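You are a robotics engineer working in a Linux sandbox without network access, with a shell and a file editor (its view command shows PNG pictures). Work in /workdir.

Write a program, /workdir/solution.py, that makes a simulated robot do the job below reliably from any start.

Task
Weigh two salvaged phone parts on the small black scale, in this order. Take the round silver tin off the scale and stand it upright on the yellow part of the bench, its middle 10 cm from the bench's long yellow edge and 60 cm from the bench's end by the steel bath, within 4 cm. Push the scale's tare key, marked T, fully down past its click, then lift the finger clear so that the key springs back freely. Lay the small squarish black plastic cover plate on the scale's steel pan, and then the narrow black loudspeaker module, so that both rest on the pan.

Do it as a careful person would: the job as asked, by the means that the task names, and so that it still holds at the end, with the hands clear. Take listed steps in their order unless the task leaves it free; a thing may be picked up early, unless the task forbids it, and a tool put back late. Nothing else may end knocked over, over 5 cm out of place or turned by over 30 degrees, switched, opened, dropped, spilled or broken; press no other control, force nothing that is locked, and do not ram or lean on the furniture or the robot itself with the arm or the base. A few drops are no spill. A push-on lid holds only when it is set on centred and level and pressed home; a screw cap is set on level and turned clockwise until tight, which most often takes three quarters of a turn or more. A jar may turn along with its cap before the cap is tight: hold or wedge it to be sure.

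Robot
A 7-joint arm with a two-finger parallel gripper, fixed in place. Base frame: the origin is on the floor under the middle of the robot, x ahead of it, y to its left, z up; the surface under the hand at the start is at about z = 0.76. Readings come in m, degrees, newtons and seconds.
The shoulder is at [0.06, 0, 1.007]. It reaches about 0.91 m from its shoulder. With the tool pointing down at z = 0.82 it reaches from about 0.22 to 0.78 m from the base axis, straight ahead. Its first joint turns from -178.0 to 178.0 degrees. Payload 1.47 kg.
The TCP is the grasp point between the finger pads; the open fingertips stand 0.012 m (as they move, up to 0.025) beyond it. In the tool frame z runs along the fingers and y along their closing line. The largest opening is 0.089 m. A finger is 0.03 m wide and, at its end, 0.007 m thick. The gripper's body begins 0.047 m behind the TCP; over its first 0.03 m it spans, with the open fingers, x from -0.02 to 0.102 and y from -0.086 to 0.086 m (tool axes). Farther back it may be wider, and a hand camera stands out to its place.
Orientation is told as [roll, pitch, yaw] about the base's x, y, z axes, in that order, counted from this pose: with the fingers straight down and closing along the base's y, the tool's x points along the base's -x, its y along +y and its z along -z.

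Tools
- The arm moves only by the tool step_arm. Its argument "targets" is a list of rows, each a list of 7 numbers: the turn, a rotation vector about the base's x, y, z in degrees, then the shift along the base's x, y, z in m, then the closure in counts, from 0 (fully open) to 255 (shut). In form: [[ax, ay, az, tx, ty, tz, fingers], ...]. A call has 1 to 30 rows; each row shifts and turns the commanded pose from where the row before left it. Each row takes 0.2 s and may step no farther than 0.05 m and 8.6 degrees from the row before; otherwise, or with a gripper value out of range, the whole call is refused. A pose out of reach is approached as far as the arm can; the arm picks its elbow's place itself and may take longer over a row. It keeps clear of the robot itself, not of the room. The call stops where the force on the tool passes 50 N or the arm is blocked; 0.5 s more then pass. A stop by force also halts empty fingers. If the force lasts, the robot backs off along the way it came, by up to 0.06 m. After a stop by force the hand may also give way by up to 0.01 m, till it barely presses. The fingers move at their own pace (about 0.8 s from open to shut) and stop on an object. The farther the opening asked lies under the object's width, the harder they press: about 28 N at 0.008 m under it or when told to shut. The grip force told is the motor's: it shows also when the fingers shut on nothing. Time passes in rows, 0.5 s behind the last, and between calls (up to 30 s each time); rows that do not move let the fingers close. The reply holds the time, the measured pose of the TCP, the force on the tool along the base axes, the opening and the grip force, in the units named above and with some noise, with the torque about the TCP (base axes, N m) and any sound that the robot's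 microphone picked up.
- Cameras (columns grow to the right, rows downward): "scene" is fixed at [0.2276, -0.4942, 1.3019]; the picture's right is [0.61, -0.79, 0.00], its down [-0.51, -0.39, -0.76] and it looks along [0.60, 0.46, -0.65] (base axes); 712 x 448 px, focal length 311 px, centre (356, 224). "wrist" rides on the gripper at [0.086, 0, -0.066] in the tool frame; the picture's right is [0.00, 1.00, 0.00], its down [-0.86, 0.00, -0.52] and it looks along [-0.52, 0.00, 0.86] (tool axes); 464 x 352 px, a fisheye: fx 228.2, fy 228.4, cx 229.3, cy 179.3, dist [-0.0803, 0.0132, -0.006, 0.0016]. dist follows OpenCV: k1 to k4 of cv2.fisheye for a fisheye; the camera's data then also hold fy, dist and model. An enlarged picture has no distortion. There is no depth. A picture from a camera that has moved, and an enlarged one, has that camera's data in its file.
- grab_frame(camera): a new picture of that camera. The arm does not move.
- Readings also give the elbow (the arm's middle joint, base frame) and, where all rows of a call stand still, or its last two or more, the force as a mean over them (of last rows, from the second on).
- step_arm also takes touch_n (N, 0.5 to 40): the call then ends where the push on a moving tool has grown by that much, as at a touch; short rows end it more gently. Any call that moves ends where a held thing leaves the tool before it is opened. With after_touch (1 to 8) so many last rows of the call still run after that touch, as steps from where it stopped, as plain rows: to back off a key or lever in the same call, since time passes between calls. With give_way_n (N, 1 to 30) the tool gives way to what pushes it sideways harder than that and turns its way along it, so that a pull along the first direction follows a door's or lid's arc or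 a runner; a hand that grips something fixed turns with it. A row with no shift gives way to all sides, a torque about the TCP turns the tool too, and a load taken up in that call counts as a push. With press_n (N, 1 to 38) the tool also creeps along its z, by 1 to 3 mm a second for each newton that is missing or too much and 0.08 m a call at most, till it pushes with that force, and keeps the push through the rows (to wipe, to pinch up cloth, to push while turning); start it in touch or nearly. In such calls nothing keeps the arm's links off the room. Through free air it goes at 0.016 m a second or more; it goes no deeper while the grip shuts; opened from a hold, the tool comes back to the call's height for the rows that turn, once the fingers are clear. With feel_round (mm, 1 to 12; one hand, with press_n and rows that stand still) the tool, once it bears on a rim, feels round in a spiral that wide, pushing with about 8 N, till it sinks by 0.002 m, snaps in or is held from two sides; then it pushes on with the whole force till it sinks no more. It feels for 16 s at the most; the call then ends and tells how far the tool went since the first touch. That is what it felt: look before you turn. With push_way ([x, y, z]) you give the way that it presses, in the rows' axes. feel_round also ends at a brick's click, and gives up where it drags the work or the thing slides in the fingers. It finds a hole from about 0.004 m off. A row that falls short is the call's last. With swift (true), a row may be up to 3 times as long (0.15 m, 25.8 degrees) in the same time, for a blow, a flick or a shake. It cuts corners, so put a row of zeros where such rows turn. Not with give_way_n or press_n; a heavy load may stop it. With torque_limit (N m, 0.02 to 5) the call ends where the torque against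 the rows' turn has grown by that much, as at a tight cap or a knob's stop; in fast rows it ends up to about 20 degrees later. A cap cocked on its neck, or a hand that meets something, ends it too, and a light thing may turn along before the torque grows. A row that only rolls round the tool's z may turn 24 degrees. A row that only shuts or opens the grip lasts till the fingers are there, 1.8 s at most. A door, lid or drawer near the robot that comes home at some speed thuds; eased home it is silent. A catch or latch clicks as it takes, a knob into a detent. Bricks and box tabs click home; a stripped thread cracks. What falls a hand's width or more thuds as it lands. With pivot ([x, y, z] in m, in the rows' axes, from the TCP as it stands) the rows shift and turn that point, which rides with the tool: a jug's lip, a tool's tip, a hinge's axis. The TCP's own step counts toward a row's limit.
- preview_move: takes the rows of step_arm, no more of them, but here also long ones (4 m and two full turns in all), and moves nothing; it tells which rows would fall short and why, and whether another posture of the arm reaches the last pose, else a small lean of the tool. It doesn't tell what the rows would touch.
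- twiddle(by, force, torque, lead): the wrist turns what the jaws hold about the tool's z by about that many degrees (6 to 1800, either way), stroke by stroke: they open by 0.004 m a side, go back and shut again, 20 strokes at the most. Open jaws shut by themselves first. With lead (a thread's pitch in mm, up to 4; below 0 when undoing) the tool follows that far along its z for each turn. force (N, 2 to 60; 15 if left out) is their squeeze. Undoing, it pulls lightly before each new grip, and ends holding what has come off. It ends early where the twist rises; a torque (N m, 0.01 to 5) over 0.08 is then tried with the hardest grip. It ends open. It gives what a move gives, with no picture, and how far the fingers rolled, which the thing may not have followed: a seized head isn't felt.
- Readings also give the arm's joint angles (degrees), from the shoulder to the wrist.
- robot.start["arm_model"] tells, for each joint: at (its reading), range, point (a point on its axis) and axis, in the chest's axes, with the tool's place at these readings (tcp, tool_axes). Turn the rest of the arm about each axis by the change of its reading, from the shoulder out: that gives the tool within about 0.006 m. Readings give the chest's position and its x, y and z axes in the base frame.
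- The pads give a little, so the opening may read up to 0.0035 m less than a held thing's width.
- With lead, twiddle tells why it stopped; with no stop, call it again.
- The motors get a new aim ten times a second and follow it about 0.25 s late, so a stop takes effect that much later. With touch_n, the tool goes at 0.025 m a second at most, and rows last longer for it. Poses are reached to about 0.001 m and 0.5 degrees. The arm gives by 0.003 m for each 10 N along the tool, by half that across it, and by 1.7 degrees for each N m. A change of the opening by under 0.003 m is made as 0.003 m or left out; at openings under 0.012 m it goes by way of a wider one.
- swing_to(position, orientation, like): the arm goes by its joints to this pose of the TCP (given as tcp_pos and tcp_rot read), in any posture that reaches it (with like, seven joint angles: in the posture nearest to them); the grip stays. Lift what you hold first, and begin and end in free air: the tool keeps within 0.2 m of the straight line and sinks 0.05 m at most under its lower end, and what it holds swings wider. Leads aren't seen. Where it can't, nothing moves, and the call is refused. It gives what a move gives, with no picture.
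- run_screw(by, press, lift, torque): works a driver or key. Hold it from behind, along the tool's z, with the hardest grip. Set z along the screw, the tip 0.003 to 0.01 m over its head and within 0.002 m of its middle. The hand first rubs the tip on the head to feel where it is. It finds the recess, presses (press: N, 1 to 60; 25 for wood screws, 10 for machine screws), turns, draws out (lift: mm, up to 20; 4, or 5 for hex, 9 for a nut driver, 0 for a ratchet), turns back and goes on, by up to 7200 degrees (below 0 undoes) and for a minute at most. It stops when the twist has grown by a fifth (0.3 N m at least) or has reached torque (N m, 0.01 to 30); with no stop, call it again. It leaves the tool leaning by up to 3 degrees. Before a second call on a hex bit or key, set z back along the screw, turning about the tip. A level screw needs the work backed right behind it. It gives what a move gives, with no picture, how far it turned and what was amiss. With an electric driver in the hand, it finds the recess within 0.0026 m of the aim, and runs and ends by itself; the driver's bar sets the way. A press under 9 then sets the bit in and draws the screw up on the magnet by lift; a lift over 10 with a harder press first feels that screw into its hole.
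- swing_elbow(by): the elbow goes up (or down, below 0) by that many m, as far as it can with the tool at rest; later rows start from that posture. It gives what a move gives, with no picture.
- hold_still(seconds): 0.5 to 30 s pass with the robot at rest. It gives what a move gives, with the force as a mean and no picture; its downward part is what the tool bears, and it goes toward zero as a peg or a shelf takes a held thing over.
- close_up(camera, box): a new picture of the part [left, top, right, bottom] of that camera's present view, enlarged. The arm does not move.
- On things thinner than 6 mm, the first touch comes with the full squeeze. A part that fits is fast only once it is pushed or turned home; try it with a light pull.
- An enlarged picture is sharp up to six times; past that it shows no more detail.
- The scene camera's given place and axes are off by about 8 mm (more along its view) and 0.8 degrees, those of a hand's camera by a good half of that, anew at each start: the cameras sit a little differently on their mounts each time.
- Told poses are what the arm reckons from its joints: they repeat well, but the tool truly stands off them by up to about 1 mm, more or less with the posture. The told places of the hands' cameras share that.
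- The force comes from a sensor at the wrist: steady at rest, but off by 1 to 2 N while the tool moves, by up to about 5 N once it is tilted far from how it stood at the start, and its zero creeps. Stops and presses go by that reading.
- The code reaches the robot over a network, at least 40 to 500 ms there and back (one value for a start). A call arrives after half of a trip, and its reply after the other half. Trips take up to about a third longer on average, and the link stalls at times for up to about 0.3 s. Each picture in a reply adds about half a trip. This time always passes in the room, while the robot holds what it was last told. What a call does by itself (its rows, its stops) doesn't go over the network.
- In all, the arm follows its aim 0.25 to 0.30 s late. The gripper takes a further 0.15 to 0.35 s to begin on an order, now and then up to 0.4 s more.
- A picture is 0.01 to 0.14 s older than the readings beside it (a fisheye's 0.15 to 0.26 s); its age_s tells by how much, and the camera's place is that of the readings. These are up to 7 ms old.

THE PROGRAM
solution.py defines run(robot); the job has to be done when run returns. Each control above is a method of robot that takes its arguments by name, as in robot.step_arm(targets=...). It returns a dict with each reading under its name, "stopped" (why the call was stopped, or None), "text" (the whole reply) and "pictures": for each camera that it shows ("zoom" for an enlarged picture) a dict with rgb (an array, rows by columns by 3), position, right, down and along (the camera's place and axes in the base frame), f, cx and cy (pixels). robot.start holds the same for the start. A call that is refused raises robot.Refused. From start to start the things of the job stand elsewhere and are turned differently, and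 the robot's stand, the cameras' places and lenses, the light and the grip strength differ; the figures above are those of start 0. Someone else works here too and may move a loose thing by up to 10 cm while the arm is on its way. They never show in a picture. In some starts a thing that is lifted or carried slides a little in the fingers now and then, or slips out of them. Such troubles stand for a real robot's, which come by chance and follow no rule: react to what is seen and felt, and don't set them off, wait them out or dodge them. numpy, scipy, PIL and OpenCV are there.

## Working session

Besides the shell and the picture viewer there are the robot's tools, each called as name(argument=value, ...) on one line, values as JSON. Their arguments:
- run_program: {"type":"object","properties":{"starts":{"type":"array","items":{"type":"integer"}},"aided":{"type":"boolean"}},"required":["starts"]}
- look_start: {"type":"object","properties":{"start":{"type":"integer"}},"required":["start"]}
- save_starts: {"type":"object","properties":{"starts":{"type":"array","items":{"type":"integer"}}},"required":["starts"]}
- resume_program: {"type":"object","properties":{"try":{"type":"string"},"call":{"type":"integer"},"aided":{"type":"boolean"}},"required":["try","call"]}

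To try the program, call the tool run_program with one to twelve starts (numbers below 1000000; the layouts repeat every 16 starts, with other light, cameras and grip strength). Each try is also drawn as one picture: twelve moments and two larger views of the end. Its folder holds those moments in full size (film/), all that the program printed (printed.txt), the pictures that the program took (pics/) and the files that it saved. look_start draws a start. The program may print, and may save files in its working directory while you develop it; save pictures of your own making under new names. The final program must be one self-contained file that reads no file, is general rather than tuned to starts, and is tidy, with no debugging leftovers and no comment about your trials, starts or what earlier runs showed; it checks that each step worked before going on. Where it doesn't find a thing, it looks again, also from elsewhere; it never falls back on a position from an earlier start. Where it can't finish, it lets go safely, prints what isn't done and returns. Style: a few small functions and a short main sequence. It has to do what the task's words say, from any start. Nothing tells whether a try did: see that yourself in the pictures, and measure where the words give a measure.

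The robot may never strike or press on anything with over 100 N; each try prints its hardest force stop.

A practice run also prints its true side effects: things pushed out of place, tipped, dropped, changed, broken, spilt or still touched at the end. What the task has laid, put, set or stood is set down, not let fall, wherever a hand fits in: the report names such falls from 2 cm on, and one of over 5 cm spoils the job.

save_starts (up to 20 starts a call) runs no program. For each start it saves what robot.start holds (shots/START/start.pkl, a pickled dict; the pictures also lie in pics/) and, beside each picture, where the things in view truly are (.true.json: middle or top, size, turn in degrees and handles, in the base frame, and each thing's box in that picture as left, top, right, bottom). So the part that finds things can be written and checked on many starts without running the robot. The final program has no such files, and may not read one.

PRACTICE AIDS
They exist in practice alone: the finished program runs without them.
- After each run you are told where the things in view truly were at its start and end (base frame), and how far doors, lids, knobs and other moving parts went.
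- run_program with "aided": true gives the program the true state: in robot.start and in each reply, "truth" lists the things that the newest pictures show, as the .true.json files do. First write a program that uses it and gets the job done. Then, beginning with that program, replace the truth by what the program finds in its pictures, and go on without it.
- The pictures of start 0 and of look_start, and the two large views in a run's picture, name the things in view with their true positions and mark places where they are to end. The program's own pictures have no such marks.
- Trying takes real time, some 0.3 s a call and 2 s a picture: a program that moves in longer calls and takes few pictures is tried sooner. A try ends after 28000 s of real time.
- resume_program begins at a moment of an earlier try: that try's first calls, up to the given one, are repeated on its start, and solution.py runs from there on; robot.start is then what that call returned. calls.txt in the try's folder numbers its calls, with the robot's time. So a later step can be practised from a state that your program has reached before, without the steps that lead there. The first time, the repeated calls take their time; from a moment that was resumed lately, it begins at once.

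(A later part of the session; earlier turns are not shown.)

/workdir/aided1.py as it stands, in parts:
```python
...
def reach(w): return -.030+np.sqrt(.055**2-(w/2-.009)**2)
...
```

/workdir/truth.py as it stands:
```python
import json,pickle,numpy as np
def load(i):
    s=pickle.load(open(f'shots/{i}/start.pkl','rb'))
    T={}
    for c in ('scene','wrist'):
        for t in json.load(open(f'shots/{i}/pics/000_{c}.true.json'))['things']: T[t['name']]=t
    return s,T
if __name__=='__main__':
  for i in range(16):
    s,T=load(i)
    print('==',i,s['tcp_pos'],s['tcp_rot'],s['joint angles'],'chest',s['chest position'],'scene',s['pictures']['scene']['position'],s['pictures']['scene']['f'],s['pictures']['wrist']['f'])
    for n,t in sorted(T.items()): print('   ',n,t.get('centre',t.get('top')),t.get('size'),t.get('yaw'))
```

```bash
cd /workdir && cat > main.py <<'E'
"""Weighs two phone parts: tin off the scale, tare, cover plate on the pan, loudspeaker on the pan.

Lengths are in m, angles in degrees. A pose is (x, y, yaw) in the base frame. A stance of the
tool is (x, y, z, yaw, lean), where lean tilts the fingers away from the wrist camera's side.
"""
from collections import namedtuple
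from dataclasses import dataclass
from itertools import product

import cv2
import numpy as np
from scipy.ndimage import maximum_filter1d, uniform_filter1d
from scipy.optimize import least_squares
from scipy.spatial.transform import Rotation

BENCH_Z, PAN_Z, TRAVEL_Z = 0.76, 0.782, 0.95
YELLOW_WIDTH = 0.285
TIN_GOAL = (0.10, -0.60)
PAN_CENTRE, PAN_SIZE = (0.014, 0.0), (0.094, 0.092)
TARE_KEY, TARE_KEY_Z = (-0.049, -0.032), 0.783

SHOULDER = np.array([0.06, 0.0, 1.007])
MAX_STRETCH = 0.638
WRIST_TURN = (12, 200)
WIDE_OPEN = 0.0887
SQUEEZE = 0.008
ATTEMPTS = 6


class Trouble(Exception):
    """A step that cannot be finished."""


# ---------------------------------------------------------------- plane geometry

def unit(angle):
    return np.stack([np.cos(np.radians(angle)), np.sin(np.radians(angle))], -1)


def to_world(pose, points):
    pose, points = np.asarray(pose, float), np.asarray(points, float)
    return pose[..., :2] + points[..., :1] * unit(pose[..., 2]) + points[..., 1:2] * unit(pose[..., 2] + 90)


def to_local(pose, points):
    offset = np.asarray(points, float)[..., :2] - pose[:2]
    return np.stack([offset @ unit(pose[2]), offset @ unit(pose[2] + 90)], -1)


def lattice(xs, ys):
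    return np.stack(np.meshgrid(xs, ys, indexing='ij'), -1)


def box(length, width, x=0.0, y=0.0):
    return np.array([[1, -1], [1, 1], [-1, 1], [-1, -1], [1, -1]]) * [length / 2, width / 2] + [x, y]


def outside(size, local):
    """Signed distance of points from a centred rectangle."""
    excess = abs(local) - np.array(size[:2]) / 2
    return np.linalg.norm(np.maximum(excess, 0), axis=-1) + np.minimum(excess.max(-1), 0)


def edges(*lines, piece=0.021):
    """Points on polylines, four to a piece, and their normals, which point to the brighter side."""
    points, normals = [], []
    for line in map(np.array, lines):
        for a, b in zip(line, line[1:]):
            length = np.linalg.norm(b - a)
            steps = np.linspace(0.1, 0.9, 4 * int(np.ceil(length / piece)))
            points += list(a + (b - a) * steps[:, None])
            normals += [(b - a)[::-1] * [1, -1] / length] * len(steps)
    return np.array(points), np.array(normals)


# ---------------------------------------------------------------- the things

@dataclass(frozen=True, eq=False)
class Thing:
    name: str
    size: tuple
    points: np.ndarray = None
    normals: np.ndarray = None
    symmetry: int = 180
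    grain: float = 0.0015
    contrast: float = 0.4


SCALE = Thing('scale', (0.13, 0.10, 0.0215),
              *edges(box(0.0174, 0.051, -0.049, 0.014)[::-1],
                     [(0.05, -0.046), (-0.033, -0.046), (-0.033, 0.046), (0.05, 0.046)], piece=0.05),
              symmetry=360, contrast=0.33)
PHONE = Thing('phone', (0.153, 0.073, 0.008), *edges(box(0.153, 0.073), piece=0.06), grain=0.003, contrast=0.5)
TIN = Thing('tin', (0.034, 0.034, 0.014), *edges(0.0157 * unit(np.arange(0, 361, 45))),
            symmetry=1, grain=0.001, contrast=0.25)
COVER = Thing('cover plate', (0.057, 0.043, 0.003), *edges(box(0.056, 0.041)), contrast=0.5)
SPEAKER = Thing('loudspeaker', (0.061, 0.022, 0.004), *edges(box(0.061, 0.0205)))
LOOSE = (SCALE, PHONE, TIN, COVER, SPEAKER)
FIXTURES = {Thing('bath', (0.14, 0.18, 0.12)): (0.11, -0.14),
            Thing('cable trunking', (0.20, 0.67, 0.165)): (0.432, -0.33)}

Place = namedtuple('Place', 'pose level')
Grip = namedtuple('Grip', 'turn slide lean width spare')


# ---------------------------------------------------------------- pictures

def axes(picture):
    return np.array([picture['right'], picture['down'], picture['along']])


def remount(picture, mount):
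    """The picture with its camera shifted and turned by a correction given in the camera's axes."""
    right, down, along = Rotation.from_rotvec(mount[3:]).as_matrix() @ axes(picture)
    return dict(picture, position=picture['position'] + mount[:3] @ axes(picture),
                right=right, down=down, along=along)


def rays(picture, xy, z):
    return (np.concatenate([xy, np.full_like(xy[..., :1], z)], -1) - picture['position']) @ axes(picture).T


def colours(picture, xy, z):
    """What a picture shows at a grid of points on a level plane; NaN out of view and behind the fingers."""
    x, y, depth = np.moveaxis(rays(picture, xy, z), -1, 0)
    if picture.get('model') == 'fisheye':
        radius = np.hypot(x, y) + 1e-9
        angle = np.arctan2(radius, depth)
        zoom = angle * np.polyval([*picture['dist'][::-1], 1], angle ** 2) / radius
        hidden = (angle > 1.05) | ((y * zoom > 0.2) & (abs(x * zoom) > 0.38)) | (y * zoom > 0.55)
    else:
        zoom, hidden = 1 / np.maximum(depth, 0.01), depth < 0.01
    column = np.where(hidden, -9, picture['cx'] + picture['f'] * x * zoom)
    row = picture['cy'] + picture.get('fy', picture['f']) * y * zoom
    return cv2.remap(picture['rgb'].astype('f'), column.astype('f'), row.astype('f'), cv2.INTER_LINEAR,
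                     borderValue=[np.nan] * 3)


def yellowness(picture, xy):
    red, green, blue = np.moveaxis(colours(picture, xy, BENCH_Z), -1, 0)
    return (red + green - 2 * blue) / (red + green + 60)


def front_edge(pictures, yaws):
    """The yellow strip's near edge as a pose whose x runs across the bench, and how clear it is."""
    grid = lattice(np.arange(0.15, 1.0, 0.005), np.arange(-0.9, 0.9, 0.02))
    strip = round(YELLOW_WIDTH / 0.005)
    best = 0.0, None
    for yaw in yaws:
        yellow = np.hstack([yellowness(picture, to_world((0, 0, yaw), grid)) for picture in pictures])
        rise = np.nansum(np.clip(yellow[4:] - yellow[:-4], -0.2, 0.2), 1) * 0.02
        rise = uniform_filter1d(rise, 3)
        score = np.sqrt(np.maximum(rise[:-strip], 0) * np.maximum(-rise[strip:], 0))
        if score.max() > best[0]:
            best = score.max(), np.array([*grid[score.argmax() + 2, 0, 0] * unit(yaw), yaw])
    return best


def left_end(picture, edge):
    """How far along the front edge the yellow stops, and how clearly."""
    grid = lattice(np.arange(0.01, 0.036, 0.005), np.arange(0, 1.5, 0.004))
    yellow = np.median(yellowness(picture, to_world(edge, grid)), 0)
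    bands = np.lib.stride_tricks.sliding_window_view(yellow, 30)
    drop = np.nan_to_num(bands[:, :12].mean(1) - (bands[:, 12:].mean(1) + bands[:, 12:].max(1)) / 2)
    return drop.max(), grid[0, drop.argmax() + 12, 1]


def match(picture, thing, z, places, allowed):
    """The pose on a lattice of places at which the thing's outline has most contrast, and that contrast."""
    across = thing.normals * 1.6 * thing.grain
    pieces = np.stack([thing.points + across, thing.points - across], 1).reshape(-1, 4, 2, 2)
    pad, size = int(np.linalg.norm(pieces, axis=-1).max() / thing.grain) + 2, len(places)
    steps = np.arange(-pad, size + pad) * thing.grain
    grey = np.log(colours(picture, places[0, 0] + lattice(steps, steps), z).mean(-1) + 8)
    grey = cv2.GaussianBlur(grey, (3, 3), 0)

    def shifted(offset):
        return grey[offset[0]:offset[0] + size, offset[1]:offset[1] + size]

    best = 0.0, None
    for yaw in range(0, thing.symmetry, 5):
        offsets = np.rint(to_world((0, 0, yaw), pieces) / thing.grain).astype(int) + pad
        contrasts = [sum(shifted(light) - shifted(dark) for light, dark in piece) / 4 for piece in offsets]
        score = np.nan_to_num(np.exp(np.log(np.maximum(contrasts, 0.02)).mean(0))) * allowed
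        if score.max() > best[0]:
            best = score.max(), np.array([*places.reshape(-1, 2)[score.argmax()], yaw])
    return best


def edge_points(picture, thing, pose, z):
    """Where the brightness rises most steeply across the outline."""
    steps = np.linspace(-2.4, 2.4, 41) * thing.grain
    lines = to_world(pose, thing.points[:, None] + thing.normals[:, None] * steps[:, None])
    grey = np.nan_to_num(colours(picture, lines, z).mean(-1))
    rise = np.gradient(cv2.GaussianBlur(grey, (11, 1), 0, borderType=cv2.BORDER_REPLICATE), axis=1)
    weight = np.maximum(rise - 0.6 * rise.max(1, keepdims=True), 1e-9)
    return (lines * weight[..., None]).sum(1) / weight.sum(1)[:, None]


def misfit(pose, thing, found):
    return ((to_local(pose, found) - thing.points) * thing.normals).sum(1) / thing.grain


def refine(picture, thing, pose, z):
    """The pose fitted to the edges in the picture, and the share of the outline that they bear out."""
    for _ in range(2):
        fit = least_squares(misfit, pose, args=(thing, edge_points(picture, thing, pose, z)),
                            x_scale=[0.001, 0.001, 1], loss='soft_l1', f_scale=0.4)
        pose = fit.x
    return pose, np.mean(abs(fit.fun) < 1.3)


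def fit_mount(views):
    """The camera correction that makes several views of the scale agree, and the misfit that remains."""
    z = BENCH_Z + SCALE.size[2]
    sights = [rays(picture, edge_points(picture, SCALE, pose, z), z) for picture, pose in views]
    spread = np.array([0.005, 0.005, 0.008, 0.01, 0.01, 0.01])

    def errors(unknown):
        parts = [unknown[3:] / spread * 0.3]
        for (picture, _), sight in zip(views, sights):
            camera = remount(picture, unknown[3:])
            ways = sight @ axes(camera)
            found = camera['position'] + ways * (z - camera['position'][2]) / ways[:, 2:]
            parts.append(misfit(unknown[:3], SCALE, found))
        return np.concatenate(parts)

    fit = least_squares(errors, np.r_[views[-1][1], np.zeros(6)], x_scale=[0.001, 0.001, 1, *spread],
                        loss='soft_l1', f_scale=0.4)
    return fit.x[3:], np.quantile(abs(fit.fun), 0.8)


# ---------------------------------------------------------------- the arm

def azimuth(xy):
    return np.degrees(np.arctan2(xy[..., 1], xy[..., 0] - SHOULDER[0]))


def wrist_turn(xy, yaw):
    """How far the last joint stands from its stop."""
    return (azimuth(xy) - yaw + 5) % 360 - 5


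def stretch(stance):
    """The distance from shoulder to wrist that a stance takes."""
    lean = unit(stance[..., 4])
    tool = np.concatenate([unit(stance[..., 3]) * lean[..., 1:], -lean[..., :1]], -1)
    wrist = stance[..., :3] - 0.247 * tool - SHOULDER
    return np.hypot(np.linalg.norm(np.cross(wrist, tool), axis=-1) - 0.076, (wrist * tool).sum(-1))


def fingertips(opening):
    """How far the fingertips stand beyond the TCP."""
    return np.sqrt(0.055 ** 2 - (opening / 2 - 0.009) ** 2) - 0.030


class Arm:
    def __init__(self, robot):
        self.robot, self.state = robot, robot.start
        self.opening = WIDE_OPEN
        self.mount = np.zeros(6)

    @property
    def stance(self):
        _, pitch, yaw = self.state['tcp_rot']
        return np.array([*self.state['tcp_pos'], yaw, -pitch])

    @property
    def holding(self):
        return self.state['opening'] > self.opening + 0.002

    def step(self, rows, **stops):
        """Runs rows of turn and shift; tells whether they ran to their end."""
        fingers = int(np.clip(round(255 * (1 - self.opening / WIDE_OPEN)), 0, 255))
        for first in range(0, len(rows), 30):
            targets = [[*map(float, row), fingers] for row in rows[first:first + 30]]
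            self.state = self.robot.step_arm(targets=targets, **stops)
            if self.state['stopped']:
                return False
        return True

    def follow(self, path, pace=0.03, **stops):
        """Moves through stances, at most pace a row; tells whether the last one was reached."""
        path = np.vstack([self.stance, path])
        path[:, 3] = np.unwrap(azimuth(path), period=360) - wrist_turn(path, path[:, 3])
        legs = np.diff(path, axis=0)
        length = np.maximum(np.linalg.norm(legs[:, :3], axis=1) / pace, np.linalg.norm(legs[:, 3:], axis=1) / 7)
        marks = np.r_[0, np.cumsum(length + 1e-6)]
        even = np.linspace(0, marks[-1], int(marks[-1]) + 2)
        points = np.column_stack([np.interp(even, marks, column) for column in path.T])
        attitudes = Rotation.concatenate([Rotation.from_euler('xyz', self.state['tcp_rot'], degrees=True),
                                          Rotation.from_euler('yz', points[1:, [4, 3]] * [-1, 1], degrees=True)])
        turns = (attitudes[1:] * attitudes[:-1].inv()).as_rotvec(degrees=True)
        done = self.step([*np.hstack([turns, np.diff(points[:, :3], axis=0)]), np.zeros(6)], **stops)
        return done and np.linalg.norm(self.stance[:3] - path[-1, :3]) < 0.005

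    def rise(self, height, pace=0.01, **stops):
        count = int(np.ceil(abs(height) / pace))
        return self.step([[0, 0, 0, 0, 0, height / count]] * count, **stops)

    def jaws(self, opening):
        self.opening = opening
        self.step([np.zeros(6)])

    def push(self):
        """The upward force on the tool at rest."""
        self.state = self.robot.hold_still(seconds=0.5)
        return self.state['contact_force'][2]

    def swing(self, stance):
        """Goes to a stance by the joints, into the posture with the elbow up."""
        like = [float(azimuth(stance)), 10, 0, 100, 0, 70, float(wrist_turn(stance, stance[3])) - 180]
        self.state = self.robot.swing_to(position=stance[:3].tolist(), like=like,
                                         orientation=[0, -stance[4], (stance[3] + 180) % 360 - 180])

    def hover(self, xy, yaw, z=TRAVEL_Z, lean=0):
        """Opens the hand above xy, or as near to it and to yaw as the arm reaches."""
        stance = np.array([*xy[:2], z, yaw, lean], float)
        stance[3] = azimuth(stance) - np.clip((azimuth(stance) - yaw + 70) % 360 - 70, *WRIST_TURN)
        while stretch(stance) > MAX_STRETCH:
            stance[:2] -= 0.005 * unit(azimuth(stance))
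        self.opening = WIDE_OPEN
        if not self.follow(stance):
            if self.state['stopped']:
                raise Trouble('the arm was blocked')
            self.swing(stance)

    def withdraw(self):
        """Takes the hand straight up out of the work."""
        if self.stance[2] < TRAVEL_Z - 0.01:
            self.rise(0.04)
            stance = self.stance
            stance[2] = TRAVEL_Z
            while stretch(stance) > MAX_STRETCH:
                stance[:2] -= 0.005 * unit(azimuth(stance))
            self.follow(stance)

    def look(self):
        return remount(self.robot.grab_frame(camera='wrist')['pictures']['wrist'], self.mount)


# ---------------------------------------------------------------- what stands where

class Bench:
    """The bench's frame (x from the yellow edge to the back, y to the left) and the places of the things."""

    def __init__(self, frame):
        self.frame = frame
        self.places = {}

    def pan(self):
        pose = self.places[SCALE].pose
        return np.array([*to_world(pose, PAN_CENTRE), pose[2]])

    def viewpoints(self):
        """Points along the middle of the yellow strip, from left to right, as far as the arm gets."""
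        ahead = to_local(self.frame, SHOULDER)[1]
        return [to_world(self.frame, (0.15, ahead + y)) for y in np.arange(0.5, -0.6, -0.2)]

    def gaps(self, xy, level, but):
        """Distances of points from the things that stand higher than level, and the tops of those things."""
        others = [(thing, place) for thing, place in self.places.items()
                  if thing is not but and place.level + thing.size[2] > level]
        return (np.stack([outside(thing.size, to_local(place.pose, xy)) for thing, place in others], -1),
                np.array([place.level + thing.size[2] for thing, place in others]))

    def could_hold(self, thing, xy, level):
        """Whether the thing's middle could lie at these points of this level."""
        depth = to_local(self.frame, xy)[..., 0]
        possible = (depth > 0) & (depth < YELLOW_WIDTH + 0.05)
        if level == PAN_Z:
            possible &= outside(SCALE.size, to_local(self.places[SCALE].pose, xy)) < 0
        for other, place in self.places.items():
            if other is not thing and place.level == level and other.size[1] > thing.size[1]:
                possible &= outside(other.size, to_local(place.pose, xy)) > 0.005
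        return possible

    def notice(self, picture, thing, centre, radius):
        """Notes the thing's place if the picture shows it around centre; tells whether it does."""
        steps = np.arange(-radius, radius, thing.grain)
        places = centre[:2] + lattice(steps, steps)
        weighable = SCALE in self.places and thing not in (SCALE, PHONE)
        best = thing.contrast
        for level in (BENCH_Z, PAN_Z)[:1 + weighable]:
            allowed, z = self.could_hold(thing, places, level), level + thing.size[2]
            contrast, pose = match(picture, thing, z, places, allowed) if allowed.any() else (0, None)
            if contrast > best:
                pose, borne_out = refine(picture, thing, pose, z)
                if borne_out > 0.75:
                    if thing is TIN:
                        pose[2] = self.frame[2]
                    best, self.places[thing] = contrast, Place(pose, level)
        return best > thing.contrast


def find_bench(arm):
    """Looks round for the yellow strip."""
    pictures = list(arm.robot.start['pictures'].values())
    ahead = azimuth(arm.stance)
    arm.rise(max(1.05 - arm.stance[2], 0.01), pace=0.03)
    for turn in (0, -50, 50, -100, 100):
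        way = np.clip(ahead + turn, -150, 150)
        arm.swing(np.array([*SHOULDER[:2] + 0.45 * unit(way), 1.05, way - 25, 0]))
        pictures.append(arm.look())
        clearness, frame = front_edge(pictures, range(-180, 180, 3))
        if clearness > 0.08:
            return Bench(frame)
    raise Trouble('the bench was not found')


def find(arm, bench, thing):
    """Finds a thing from straight above: where it was last seen, from other sides, then all along the bench."""
    ahead = bench.frame[2]
    views = [(bench.places[thing].pose, ahead + turn) for turn in (0, -70, -140)] if thing in bench.places else []
    views += [(xy, ahead + turn) for turn in (0, -90) for xy in bench.viewpoints()]
    for xy, yaw in views:
        for _ in range(3):
            arm.hover(xy, yaw)
            picture = arm.look()
            if thing is not SCALE:
                bench.notice(picture, SCALE, bench.places[SCALE].pose, 0.02)
            if not bench.notice(picture, thing, xy, 0.15):
                break
            seen = bench.places[thing].pose
            if np.linalg.norm(seen[:2] - xy[:2]) < 0.03:
                return bench.places[thing]
            xy = seen
    raise Trouble(f'the {thing.name} was not found')


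def calibrate(arm, bench):
    """Works out how the wrist camera truly sits, from views of the scale."""
    for _ in range(3):
        pose, views = find(arm, bench, SCALE).pose, []
        for x, y, z, turn in ((0, -0.09, 0.97, 25), (0, 0.04, 0.97, -75), (-0.02, 0, 0.89, -75),
                              (-0.02, -0.03, 0.89, 25), (0, 0.03, 0.93, -20)):
            arm.hover(to_world(pose, (x, y)), bench.frame[2] + turn, z)
            picture = arm.look()
            if bench.notice(picture, SCALE, pose, 0.03):
                views.append((picture, bench.places[SCALE].pose))
        arm.withdraw()
        if len(views) >= 4:
            mount, error = fit_mount(views)
            if error < 0.6:
                arm.mount = arm.mount + mount
                return
    raise Trouble('the views of the scale do not agree')


def survey(arm, bench):
    """Notes the loose things, and sets the bench's frame on its corner by the bath."""
    pictures = []
    for xy in bench.viewpoints():
        arm.hover(xy, bench.frame[2], 1.0)
        pictures.append(arm.look())
        for thing in LOOSE:
            if thing is not TIN:
                bench.notice(pictures[-1], thing, xy, 0.16)
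        if len(pictures) > 2 and {PHONE, COVER, SPEAKER} <= set(bench.places):
            break
    _, edge = front_edge(pictures, bench.frame[2] + np.arange(-5, 5, 0.25))
    for along, lean in ((0.7, 15), (0.9, 25), (0.5, 10)):
        xy = to_world(edge, (0.03, along))
        arm.hover(xy, azimuth(xy) - 15, 1.05, lean)
        clearness, end = left_end(arm.look(), edge)
        if clearness > 0.08:
            bench.frame = np.array([*to_world(edge, (0, end)), edge[2]])
            for fixture, local in FIXTURES.items():
                bench.places[fixture] = Place(np.array([*to_world(bench.frame, local), edge[2]]), BENCH_Z)
            return
    raise Trouble("the bench's end was not found")


# ---------------------------------------------------------------- planning

def hand(lean, opening):
    """The TCP, then points on the hand's outline, from the spot on the surface that the fingertips pinch."""
    tip, half = fingertips(opening), opening / 2
    points = [(0, 0, 0)]
    for side in (-1, 1):
        points += [(x, side * (half + out), tip - up) for x in np.linspace(-0.015, 0.015, 5)
                   for out, up in ((0, 0), (0.007, 0), (0.009, 0.01), (0.012, 0.02))]
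        points += [(x, side * y, z) for x, y, z in (
            (0.02, half + 0.03, -0.02), (-0.02, half + 0.03, -0.02), (0.02, 0.088, -0.05), (-0.02, 0.088, -0.05),
            (0.115, 0.025, -0.04), (0.115, 0.025, -0.1), (0.07, 0.025, -0.045), (-0.065, 0.03, -0.07))]
    x, y, z = np.array(points).T
    cos, sin = unit(lean)
    ahead, up = z * sin - x * cos, -x * sin - z * cos
    return np.column_stack([ahead - tip * sin + 0.0006 * lean, y, up + tip * cos + 0.015 * sin])


def pinch_frames(grip, poses):
    """Where and at which yaw the fingertips pinch a thing that has these poses."""
    yaw = poses[..., 2:] + grip.turn
    return np.concatenate([poses[..., :2] + grip.slide * unit(yaw[..., 0]), yaw], -1)


def stances(frames, level, lean, opening):
    """The stances that set the fingertips on this level at these frames."""
    tcp = hand(lean, opening)[0]
    yaw = frames[..., 2:]
    return np.concatenate([to_world(frames, tcp), 0 * yaw + level + tcp[2], yaw, 0 * yaw + lean], -1)


def awkwardness(bench, thing, grip, poses, level):
    """The cost of having the hand round a thing at each of these poses: want of room and of reach."""
    frames, points = pinch_frames(grip, poses), hand(grip.lean, grip.width + grip.spare)
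    gaps, tops = bench.gaps(to_world(frames[:, None], points), level, thing)
    room = np.maximum(gaps, level + points[:, 2:] - tops).min((1, 2))
    above = stances(frames, max(level + 0.04, PAN_Z + 0.01), grip.lean, grip.width)
    turn = wrist_turn(above, above[:, 3])
    return (1000 * np.maximum(0.006 - room, 0) + 3000 * np.maximum(stretch(above) - MAX_STRETCH, 0)
            + 100 * ((turn < WRIST_TURN[0]) | (turn > WRIST_TURN[1])) + abs(turn - 60) / 200)


def plan(bench, thing, spots, spot_costs, level):
    """The best grip on a thing, and the spot to set it down on with that grip."""
    place, options = bench.places[thing], []
    for turn, share, lean, spare in product((0, 90, 180, 270), (0, -0.13, 0.13, -0.26, 0.26),
                                            range(0, 19, 3), (0.012, 0.007)):
        length, width = thing.size[:2] if turn % 180 == 0 else thing.size[1::-1]
        if share == 0 or thing is not TIN:
            grip = Grip(turn, share * length, lean, width, spare)
            cost = 8 * abs(share) + lean / 15 + 2 * (spare < 0.01) + 60 * (width - thing.size[1])
            options.append((cost + awkwardness(bench, thing, grip, place.pose[None], place.level)[0], grip))
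    best = np.inf, None, None
    for cost, grip in sorted(options):
        if cost > best[0]:
            break
        costs = cost + spot_costs + awkwardness(bench, thing, grip._replace(spare=0.007), spots, level)
        if costs.min() < best[0]:
            best = costs.min(), grip, spots[costs.argmin()]
    if best[0] > 100:
        raise Trouble(f'the {thing.name} is out of reach')
    return best[1:]


def route(bench, thing, grip, start, end):
    """A low way for a held thing from frame to frame that keeps off the other things and the bench's edge."""
    t = np.linspace(0, 1, 9 + int(np.linalg.norm(end[:2] - start[:2]) / 0.008))
    bends = np.array([np.interp(t, np.linspace(0, 1, 5), [0, *offsets, 0])
                      for offsets in product(np.linspace(-0.12, 0.12, 9), repeat=3)])
    heading = np.degrees(np.arctan2(*(end - start)[1::-1]))
    xy = start[:2] + t[:, None] * (end - start)[:2] + bends[..., None] * unit(heading + 90)
    turn = np.interp(t, [0.15, 0.85], [wrist_turn(start, start[2]), wrist_turn(end, end[2])])
    frames = np.dstack([xy, azimuth(xy) - turn])

    gaps, tops = bench.gaps(xy, BENCH_Z, thing)
    depth = to_local(bench.frame, xy)[..., 0]
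    risk = (np.clip(1 - gaps / 0.04, 0, 1) ** 2)[..., abs(tops - PAN_Z) > 0.001].sum(-1)
    risk += np.maximum(1 - depth / 0.045, 0) * 3 + np.maximum(depth - 0.19, 0) * 20
    risk += 100 * np.maximum(stretch(stances(frames, PAN_Z, grip.lean, grip.width)) - MAX_STRETCH, 0)
    legs = np.linalg.norm(np.diff(xy, axis=1), axis=-1)
    frames = frames[(legs * (1 + 10 * risk[:, 1:])).sum(1).argmin()]

    load = to_world((-grip.slide, 0, -grip.turn), thing.points)
    points = np.vstack([hand(grip.lean, grip.width), np.c_[load, np.zeros(len(load))]])
    gaps, tops = bench.gaps(to_world(frames[:, None], points), BENCH_Z, thing)
    floor = np.where(gaps < 0.008, tops - points[:, 2:], BENCH_Z + 0.006).max((1, 2))
    path = stances(frames, 0.005, grip.lean, grip.width)
    path[:, 2] += maximum_filter1d(floor, 3)
    return path


def tin_spots(bench):
    """Poses near the tin's goal, and their costs: the nearer and the freer the better."""
    offsets = lattice(*[np.linspace(-0.016, 0.016, 9)] * 2).reshape(-1, 2)
    xy = to_world(bench.frame, TIN_GOAL + offsets)
    room = bench.gaps(xy, BENCH_Z, TIN)[0].min(-1)
    costs = 100 * np.linalg.norm(offsets, axis=1) + 300 * np.maximum(0.04 - room, 0)
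    poses = [np.c_[xy, np.full(len(xy), bench.frame[2] + turn)] for turn in (0, 90, 180, 270)]
    return np.vstack(poses), np.tile(costs - costs.min(), 4), BENCH_Z


def pan_margins(bench, thing, poses):
    """How far a part at these poses keeps inside the pan's rim, and off the other things."""
    outline = np.vstack([box(*thing.size[:2]), thing.points])
    points = to_world(poses[..., None, :], outline)
    return (-outside(PAN_SIZE, to_local(bench.pan(), points)).max(-1),
            bench.gaps(points, PAN_Z, thing)[0].min((-1, -2)))


def corner_distance(bench, poses):
    """How far the cover plate at these poses lies from the pan's near left corner."""
    corners = to_local(bench.pan(), to_world(poses[..., None, :], box(*COVER.size[:2])))
    return np.linalg.norm(corners - np.array(PAN_SIZE) * [-0.5, 0.5], axis=-1).min(-1)


def pan_spots(bench, thing):
    """Poses on the pan and their costs. The cover plate takes a corner, to leave room for the loudspeaker."""
    pan = bench.pan()
    xy = to_world(pan, lattice(*[np.arange(-0.036, 0.037, 0.002)] * 2).reshape(-1, 2))
    poses = np.vstack([np.c_[xy, np.full(len(xy), pan[2] + turn)] for turn in (0, 90, 180, 270)])
    rim, room = pan_margins(bench, thing, poses)
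    costs = 1000 * np.maximum(0.004 - rim, 0) + 1000 * np.maximum(0.005 - room, 0)
    costs += 300 * corner_distance(bench, poses) if thing is COVER else -100 * np.minimum(rim, room)
    return poses[rim > 0], costs[rim > 0] - costs.min(), PAN_Z


def spots_for(bench, thing):
    return tin_spots(bench) if thing is TIN else pan_spots(bench, thing)


def is_home(bench, thing):
    pose, level = bench.places[thing]
    if thing is TIN:
        return level == BENCH_Z and np.linalg.norm(to_local(bench.frame, pose) - TIN_GOAL) < 0.028
    rim, room = pan_margins(bench, thing, pose)
    leaves_room = thing is SPEAKER or SPEAKER in bench.places and bench.places[SPEAKER].level == PAN_Z \
        or corner_distance(bench, pose) < 0.012
    return level == PAN_Z and rim > -0.002 and room > -0.001 and leaves_room


# ---------------------------------------------------------------- the steps

def pick(arm, bench, thing, grip):
    """Takes a last look from close by, feels for the surface and grips; tells whether the thing is held."""
    planned, level = bench.places[thing]
    opening = grip.width + grip.spare
    low = stances(pinch_frames(grip, planned), level, grip.lean, opening)
    arm.hover(low, low[3], lean=grip.lean)
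    arm.opening = min(grip.width + 0.03, WIDE_OPEN)
    if not arm.follow(low + [0, 0, 0.04, 0, 0], pace=0.02) or not bench.notice(arm.look(), thing, planned, 0.015):
        return False
    pose = bench.places[thing].pose
    pose[2] = planned[2] + (pose[2] - planned[2] + 90) % 180 - 90
    if np.linalg.norm(pose[:2] - planned[:2]) > 0.006 or abs(pose[2] - planned[2]) > 8:
        return False

    low = stances(pinch_frames(grip, pose), level, grip.lean, opening)
    arm.jaws(opening)
    arm.follow(low + [0, 0, 0.025, 0, 0], pace=0.01)
    if not arm.follow(low + [0, 0, 0.006, 0, 0], pace=0.003, touch_n=3):
        return False
    arm.rise(-0.011, pace=0.001, touch_n=2)
    if arm.stance[2] > low[2] + 0.0026:
        return False
    arm.rise(0.002 if thing is TIN else 0.7 * (fingertips(grip.width) - fingertips(opening)))
    arm.jaws(grip.width - SQUEEZE)
    if arm.holding and arm.state['opening'] < grip.width + 0.003:
        return True
    arm.jaws(opening)
    return False


def set_down(arm, bench, thing, grip, spot, level):
    """Carries the held thing to the spot and lowers it until it touches; lets go wherever that ends."""
    start, end = pinch_frames(grip, bench.places[thing].pose), pinch_frames(grip, spot)
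    path = route(bench, thing, grip, start, end)
    path[0, 2] = max(path[0, 2], arm.stance[2] + 0.004)
    arrived = arm.follow(path, pace=0.01) and arm.holding
    if arrived:
        arm.follow(stances(end, level + 0.006, grip.lean, grip.width), pace=0.003, touch_n=3)
    bench.places[thing] = Place(np.array([*arm.stance[:2], spot[2]]), level)
    let_go(arm)


def let_go(arm):
    """Lowers what is held until it rests, and opens the fingers a little."""
    if arm.holding and arm.state['grip_force'] > 5:
        arm.rise(-0.05, pace=0.001, touch_n=2)
        arm.rise(0.0005)
        arm.jaws(min(arm.state['opening'] + 0.007, WIDE_OPEN))


def bring(arm, bench, thing):
    """Moves a thing to its goal, again and again if need be, until a picture shows it there."""
    find(arm, bench, thing)
    for _ in range(ATTEMPTS):
        if is_home(bench, thing):
            return
        spots, costs, level = spots_for(bench, thing)
        grip, spot = plan(bench, thing, spots, costs, level)
        if pick(arm, bench, thing, grip):
            set_down(arm, bench, thing, grip, spot, level)
        arm.withdraw()
        find(arm, bench, thing)
    if not is_home(bench, thing):
        raise Trouble(f'the {thing.name} did not get to its place')


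def tare(arm, bench):
    """Pushes the T key down with the shut fingers until it has clicked and bottomed out, then lifts them."""
    for _ in range(3):
        scale = find(arm, bench, SCALE).pose
        key = to_world(scale, np.add(TARE_KEY, (-0.004, 0)))
        yaw = min(scale[2] + np.arange(0, 360, 90), key=lambda a: abs(wrist_turn(key, a) - 58))
        choices = [stances(np.array([*key, yaw]), TARE_KEY_Z, lean, 0) for lean in range(15)]
        on_key = min(choices, key=lambda stance: max(stretch(stance + [0, 0, 0.04, 0, 0]), MAX_STRETCH))
        arm.jaws(0)
        arm.follow(on_key + [0, 0, 0.04, 0, 0], pace=0.02)
        arm.follow(on_key + [0, 0, 0.003, 0, 0], pace=0.004, touch_n=3)
        idle, clicked, force = arm.push(), False, 0
        for depth in (0.005, 0.001, 0.001, 0.001, 0.001):
            arm.rise(-depth, pace=0.0007)
            clicked |= 'click' in arm.state['text']
            force = arm.push() - idle
            clicked |= 'click' in arm.state['text']
            if force > (4 if clicked else 8):
                break
        arm.withdraw()
        if clicked and force > 4:
            return
    raise Trouble('the tare key did not click')


def explore(arm):
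    bench = find_bench(arm)
    calibrate(arm, bench)
    survey(arm, bench)
    return bench


def run(robot):
    arm = Arm(robot)
    to_do = ['stand the tin on the bench', 'tare the scale', 'lay the cover plate on the pan',
             'lay the loudspeaker on the pan']
    try:
        bench = explore(arm)
        bring(arm, bench, TIN)
        to_do.pop(0)
        tare(arm, bench)
        to_do.pop(0)
        bring(arm, bench, COVER)
        to_do.pop(0)
        bring(arm, bench, SPEAKER)
        bring(arm, bench, COVER)
        print('Done.')
    except (Trouble, robot.Refused) as reason:
        print(f'Stopped, because {reason}. Not done: {"; ".join(to_do)}.')
        let_go(arm)
        arm.withdraw()
E
cat > t4.py <<'E'
from main import *
from truth import load
import time
np.set_printoptions(precision=3,suppress=True)
for i in range(16):
    s,T=load(i); yaw=T['scale pan']['yaw']-90; d=np.array(T['scale pan']['top'][:2])@unit(yaw)-.114
    t0=time.time(); out=[]
    for ps in (['scene'],['wrist'],['scene','wrist']):
        c,f=front_edge([s['pictures'][p] for p in ps],range(-180,180,3))
        out.append(f"{c:.3f} {np.linalg.norm(f[:2])-d:+.3f} {f[2]-yaw:+4.0f}")
    c2=front_edge(list(s['pictures'].values()),[a for a in range(-180,180,3) if abs(a-yaw)>15])[0]
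    print(i,' | '.join(out),'false',round(c2,3),round(time.time()-t0,1))
E
python t4.py
```

```text
0 0.231 +0.005   +0 | 0.128 -0.005   +0 | 0.338 +0.000   +0 false 0.05 0.6
1 0.086 -0.041   -3 | 0.130 +0.004   +0 | 0.131 +0.004   +0 false 0.048 0.6
2 0.163 +0.004   +0 | 0.064 -0.011   +0 | 0.209 -0.001   +0 false 0.038 0.6
3 0.071 -0.021   -3 | 0.075 -0.016   +0 | 0.127 -0.016   +0 false 0.041 0.6
4 0.139 -0.005   +0 | 0.198 -0.005   +0 | 0.344 -0.005   +0 false 0.056 0.6
5 0.188 -0.045   +0 | 0.114 -0.010   +0 | 0.186 -0.045   +0 false 0.051 0.6
6 0.218 +0.015   +0 | 0.162 +0.000   +0 | 0.277 +0.010   +0 false 0.041 0.6
7 0.161 +0.009   +0 | 0.077 -0.006   +0 | 0.234 +0.004   +0 false 0.034 0.6
8 0.153 +0.010   +0 | 0.039 -0.260   +3 | 0.157 +0.010   +0 false 0.041 0.6
9 0.142 -0.015   +0 | 0.170 -0.010   +0 | 0.278 -0.015   +0 false 0.048 0.6
10 0.176 -0.000   +0 | 0.061 -0.010   +0 | 0.222 -0.000   +0 false 0.041 0.6
11 0.185 -0.030   +0 | 0.142 +0.000   +0 | 0.185 -0.030   +0 false 0.051 0.6
12 0.173 -0.005   +0 | 0.069 -0.015   +0 | 0.197 -0.010   +0 false 0.062 0.6
13 0.164 -0.030   +0 | 0.075 -0.015   +0 | 0.239 -0.025   +0 false 0.041 0.6
14 0.159 +0.010   +0 | 0.083 -0.015   +0 | 0.159 +0.010   +0 false 0.069 0.6
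15 0.180 +0.000   +0 | 0.045 -0.020   +0 | 0.173 +0.000   +0 false 0.056 0.6
```

```bash
cd /workdir && python - <<'E'
s=open('main.py').read()
old=s[s.index("    pictures = []\n    for xy in bench.viewpoints():"):s.index("    for along, lean in ((0.7")]
new='''    views = []
    for xy in bench.viewpoints():
        arm.hover(xy, bench.frame[2], 1.0)
        views.append((arm.look(), xy))
    edge = bench.frame = front_edge([picture for picture, _ in views], bench.frame[2] + np.arange(-5, 5, 0.25))[1]
    for thing, (picture, xy) in product((PHONE, COVER, SPEAKER), views):
        bench.notice(picture, thing, xy, 0.16)
'''
s=s.replace(old,new)
open('main.py','w').write(s)
E
cat > wrap.py <<'E'


# ======== development logging ========
import pickle, traceback, time, builtins
np.set_printoptions(precision=4, suppress=True, linewidth=200)
_run = run
_NAMES = {'tin': ('solder paste tin', 0), 'cover plate': ('main board cover', 11.5), 'loudspeaker': ('loudspeaker module', 84.6),
          'phone': ('red phone', 90), 'scale': ('parts scale', 90)}
_G = dict(f=None, truth={}, log=[], brief=[], n=0)
def _w(*a): print(*a, file=_G['f'], flush=True)
def _b(*a): _G['brief'].append(' '.join(map(str, a))); _w('##', *a)
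class _Proxy:
    def __init__(s, r): s.r = r; s.start = r.start; s.Refused = r.Refused
    def __getattr__(s, k):
        def call(**kw):
            L = getattr(s.r, k)(**kw); _G['n'] += 1
            if 'truth' in L and k in ('grab_frame', 'close_up'): _G['truth'] = {t['name']: t for t in L['truth']}
            if k in ('grab_frame', 'close_up'):
                _G['log'].append(dict(n=_G['n'], pic=list(L['pictures'].values())[0], truth=L.get('truth'), mount=_G['arm'].mount.copy()))
                _w(_G['n'], 'LOOK')
            else:
                extra = [l[:150] for l in L['text'].split('\n') if not l.startswith(('t:', 'tcp_', 'contact', 'ft_', 'opening', 'grip_f', 'joint', 'elbow', 'chest', 'mean f', 'stopped in'))]
                st = L['stopped'] and L['stopped'][:60].replace('the force on the tool changed by as much as was asked', 'TOUCH')
                _w(_G['n'], k[:5], len(kw.get('targets', [])), {a: b for a, b in kw.items() if a == 'touch_n'} or '', L['t'], L['tcp_pos'], L['tcp_rot'], 'F', L['contact_force'], 'o', L['opening'], L['grip_force'], 'j', [round(j) for j in L['joint angles']], st or '', extra or '')
                if st and 'TOUCH' not in st: _b('STOP', _G['n'], st)
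                if any('heard' not in e or 'thud' in e for e in extra): _b('TEXT', _G['n'], extra)
                _G['t'] = L['t']
            return L
        return call
def _patch():
    g = globals()
    om, orf, on, oi = match, refine, Bench.notice, Arm.__init__
    seen = []
    def m(*a):
        r = om(*a); seen.append(round(float(r[0]), 2)); return r
    def rf(*a):
        r = orf(*a); seen.append(f'b{r[1]:.2f}'); return r
    def n(self, pic, thing, centre, radius):
        seen.clear(); r = on(self, pic, thing, centre, radius); err = ''
        t = _G['truth'].get(_NAMES[thing.name][0])
        if r and t:
            p = self.places[thing].pose; d = (p[:2] - t['centre'][:2]) * 1000
            err = f"err {d.round(1)} {(p[2] - t['yaw'] - _NAMES[thing.name][1] + 90) % 180 - 90:.1f} z {t['foot_top_z']} tilt {t['tilt']}"
            if np.linalg.norm(d) > 12: _b('WRONG', _G['n'], thing.name, seen, err)
        _w('   see', thing.name, radius, r, seen, self.places[thing] if r else '', err)
        _G['bench'] = self
        return r
    def init(self, robot): oi(self, robot); _G['arm'] = self
    g['match'], g['refine'], Bench.notice, Arm.__init__ = m, rf, n, init
    def logged(name, show, brief=False):
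        f = g[name]
        def w(*a, **k):
            t0 = time.process_time(); _w('>>', name); r = f(*a, **k)
            (_b if brief else _w)(name, show(a, r), f'cpu{time.process_time() - t0:.1f}' if not brief else ''); return r
        g[name] = w
    logged('fit_mount', lambda a, r: f'{(r[0][:3] * 1000).round(1)} {np.degrees(r[0][3:]).round(1)} {r[1]:.2f} n={len(a[0])}')
    logged('front_edge', lambda a, r: r)
    logged('left_end', lambda a, r: r)
    logged('survey', lambda a, r: f"scale at {(to_local(a[1].frame, a[1].places[SCALE].pose) * 1000).round()} {a[1].places[SCALE].pose[2] - a[1].frame[2]:.1f} {[t.name[:3] for t in LOOSE if t not in a[1].places] or ''}", True)
    logged('plan', lambda a, r: f'{a[1].name} {r[0]} spot {to_local(a[0].pan() if a[1] is not TIN else a[0].frame, r[1])} {r[1][2]:.0f}')
    logged('pick', lambda a, r: f'{a[2].name[:3]} {int(r)} w{a[3].width * 1000:.0f} l{a[3].lean} s{a[3].slide * 1000:.0f}', True)
    logged('route', lambda a, r: f'\n{(np.c_[to_local(a[0].frame, r), r[:, 2]] * 1000).round()[::3].T}')
    logged('set_down', lambda a, r: '')
    logged('is_home', lambda a, r: f'{a[1].name} {r} ' + (str(to_local(a[0].frame, a[0].places[TIN].pose)) if a[1] is TIN else str(pan_margins(a[0], a[1], a[0].places[a[1]].pose))))
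    logged('tare', lambda a, r: '')
_patch()
def run(robot):
    _G.update(f=open('trace.txt', 'w'), truth={}, log=[], brief=[], n=0)
    try:
        _run(_Proxy(robot))
    except Exception:
        traceback.print_exc(); _w(traceback.format_exc())
    finally:
        pickle.dump(_G['log'], open('log.pkl', 'wb'))
        print(' | '.join(_G['brief'])[:1200], 't', _G.get('t'))
E
cat > build.sh <<'E'
cat main.py wrap.py > solution.py && python -c "import solution"
E
sh build.sh
```

```text
(no output)
```

run_program(starts=[0], aided=true)

```text
start 0: the program ran to its end; ended at 230 s after 129 calls; force stops 0; side effects: none; picture: runs/007_start0/film.png
truly, at the start (base frame, m): solder paste tin middle [0.484, 0.48, 0.789], turned 90.0 degrees; yellow bench top top [0.51, -0.3, 0.76], turned 90.0 degrees; tare key middle [0.421, 0.448, 0.781], slid to -0.0 (shut 0.0, open 0.002); main board cover middle [0.485, 0.111, 0.761], turned -134.0 degrees; scale pan top [0.484, 0.48, 0.782], turned 90.0 degrees; loudspeaker module middle [0.437, 0.383, 0.762], turned 89.0 degrees; red phone middle [0.57, 0.33, 0.764], turned 94.0 degrees; parts scale middle [0.47, 0.48, 0.771], turned -90.0 degrees; bath start key middle [0.421, 0.658, 0.792], slid to -0.0 (shut 0.0, open 0.002)
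truly, at the end (base frame, m): solder paste tin middle [0.469, 0.256, 0.767], turned 90.0 degrees; yellow bench top top [0.51, -0.3, 0.76], turned 90.0 degrees; tare key middle [0.421, 0.448, 0.781], slid to -0.0 (shut 0.0, open 0.002); main board cover middle [0.465, 0.502, 0.783], turned -12.0 degrees; scale pan top [0.484, 0.48, 0.782], turned 90.0 degrees; loudspeaker module middle [0.475, 0.452, 0.784], turned 95.0 degrees; parts scale middle [0.47, 0.48, 0.771], turned -90.0 degrees; bath start key middle [0.421, 0.658, 0.792], slid to -0.0 (shut 0.0, open 0.002); ultrasonic bath middle [0.48, 0.71, 0.818], turned -90.0 degrees; red phone middle [0.57, 0.33, 0.764], turned 94.0 degrees; ultrasonic bath cord middle [0.62, 0.72, 0.772]; ultrasonic bath plug middle [0.688, 0.72, 0.845], turned -90.0 degrees; battery charger cord middle [0.873, 0.498, 0.77]
truly, parts that move: tare key slides from 0 (shut) to 2 (open) mm: -0 at the start, -0 to 1.5 on the way, -0 at the end; bath start key slides from 0 (shut) to 2 (open) mm: -0 at the start, -0 to -0 on the way, -0 at the end; clamp jaw turns from -17 (shut) to 30 (open) degrees: -0.4 at the start, -0.4 to -0.4 on the way, -0.4 at the end; clamp jaw turns from -17 (shut) to 30 (open) degrees: -0.4 at the start, -0.4 to -0.4 on the way, -0.4 at the end; clamp jaw turns from -17 (shut) to 30 (open) degrees: -0.4 at the start, -0.4 to -0.4 on the way, -0.4 at the end; clamp jaw turns from -17 (shut) to 30 (open) degrees: -0.4 at the start, -0.4 to -0.4 on the way, -0.4 at the end
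Done.
survey scale at [  98. -374.] 0.8 ['tin']  | STOP 45 stopped in row 9: the force on the tool changed by as much a | pick tin 1 w34 l0 s0  | STOP 50 stopped in row 7: the force on the tool changed by as much a | STOP 81 stopped in row 8: the force on the tool changed by as much a | pick cov 1 w43 l0 s0  | STOP 84 stopped in row 13: the held thing left the tool; the command | STOP 95 stopped in row 8: the force on the tool changed by as much a | pick cov 1 w43 l0 s0  | STOP 101 stopped in row 9: the force on the tool changed by as much a | STOP 116 stopped in row 9: the force on the tool changed by as much a | pick lou 1 w22 l0 s0  | STOP 121 stopped in row 8: the force on the tool changed by as much a t 229.6
```

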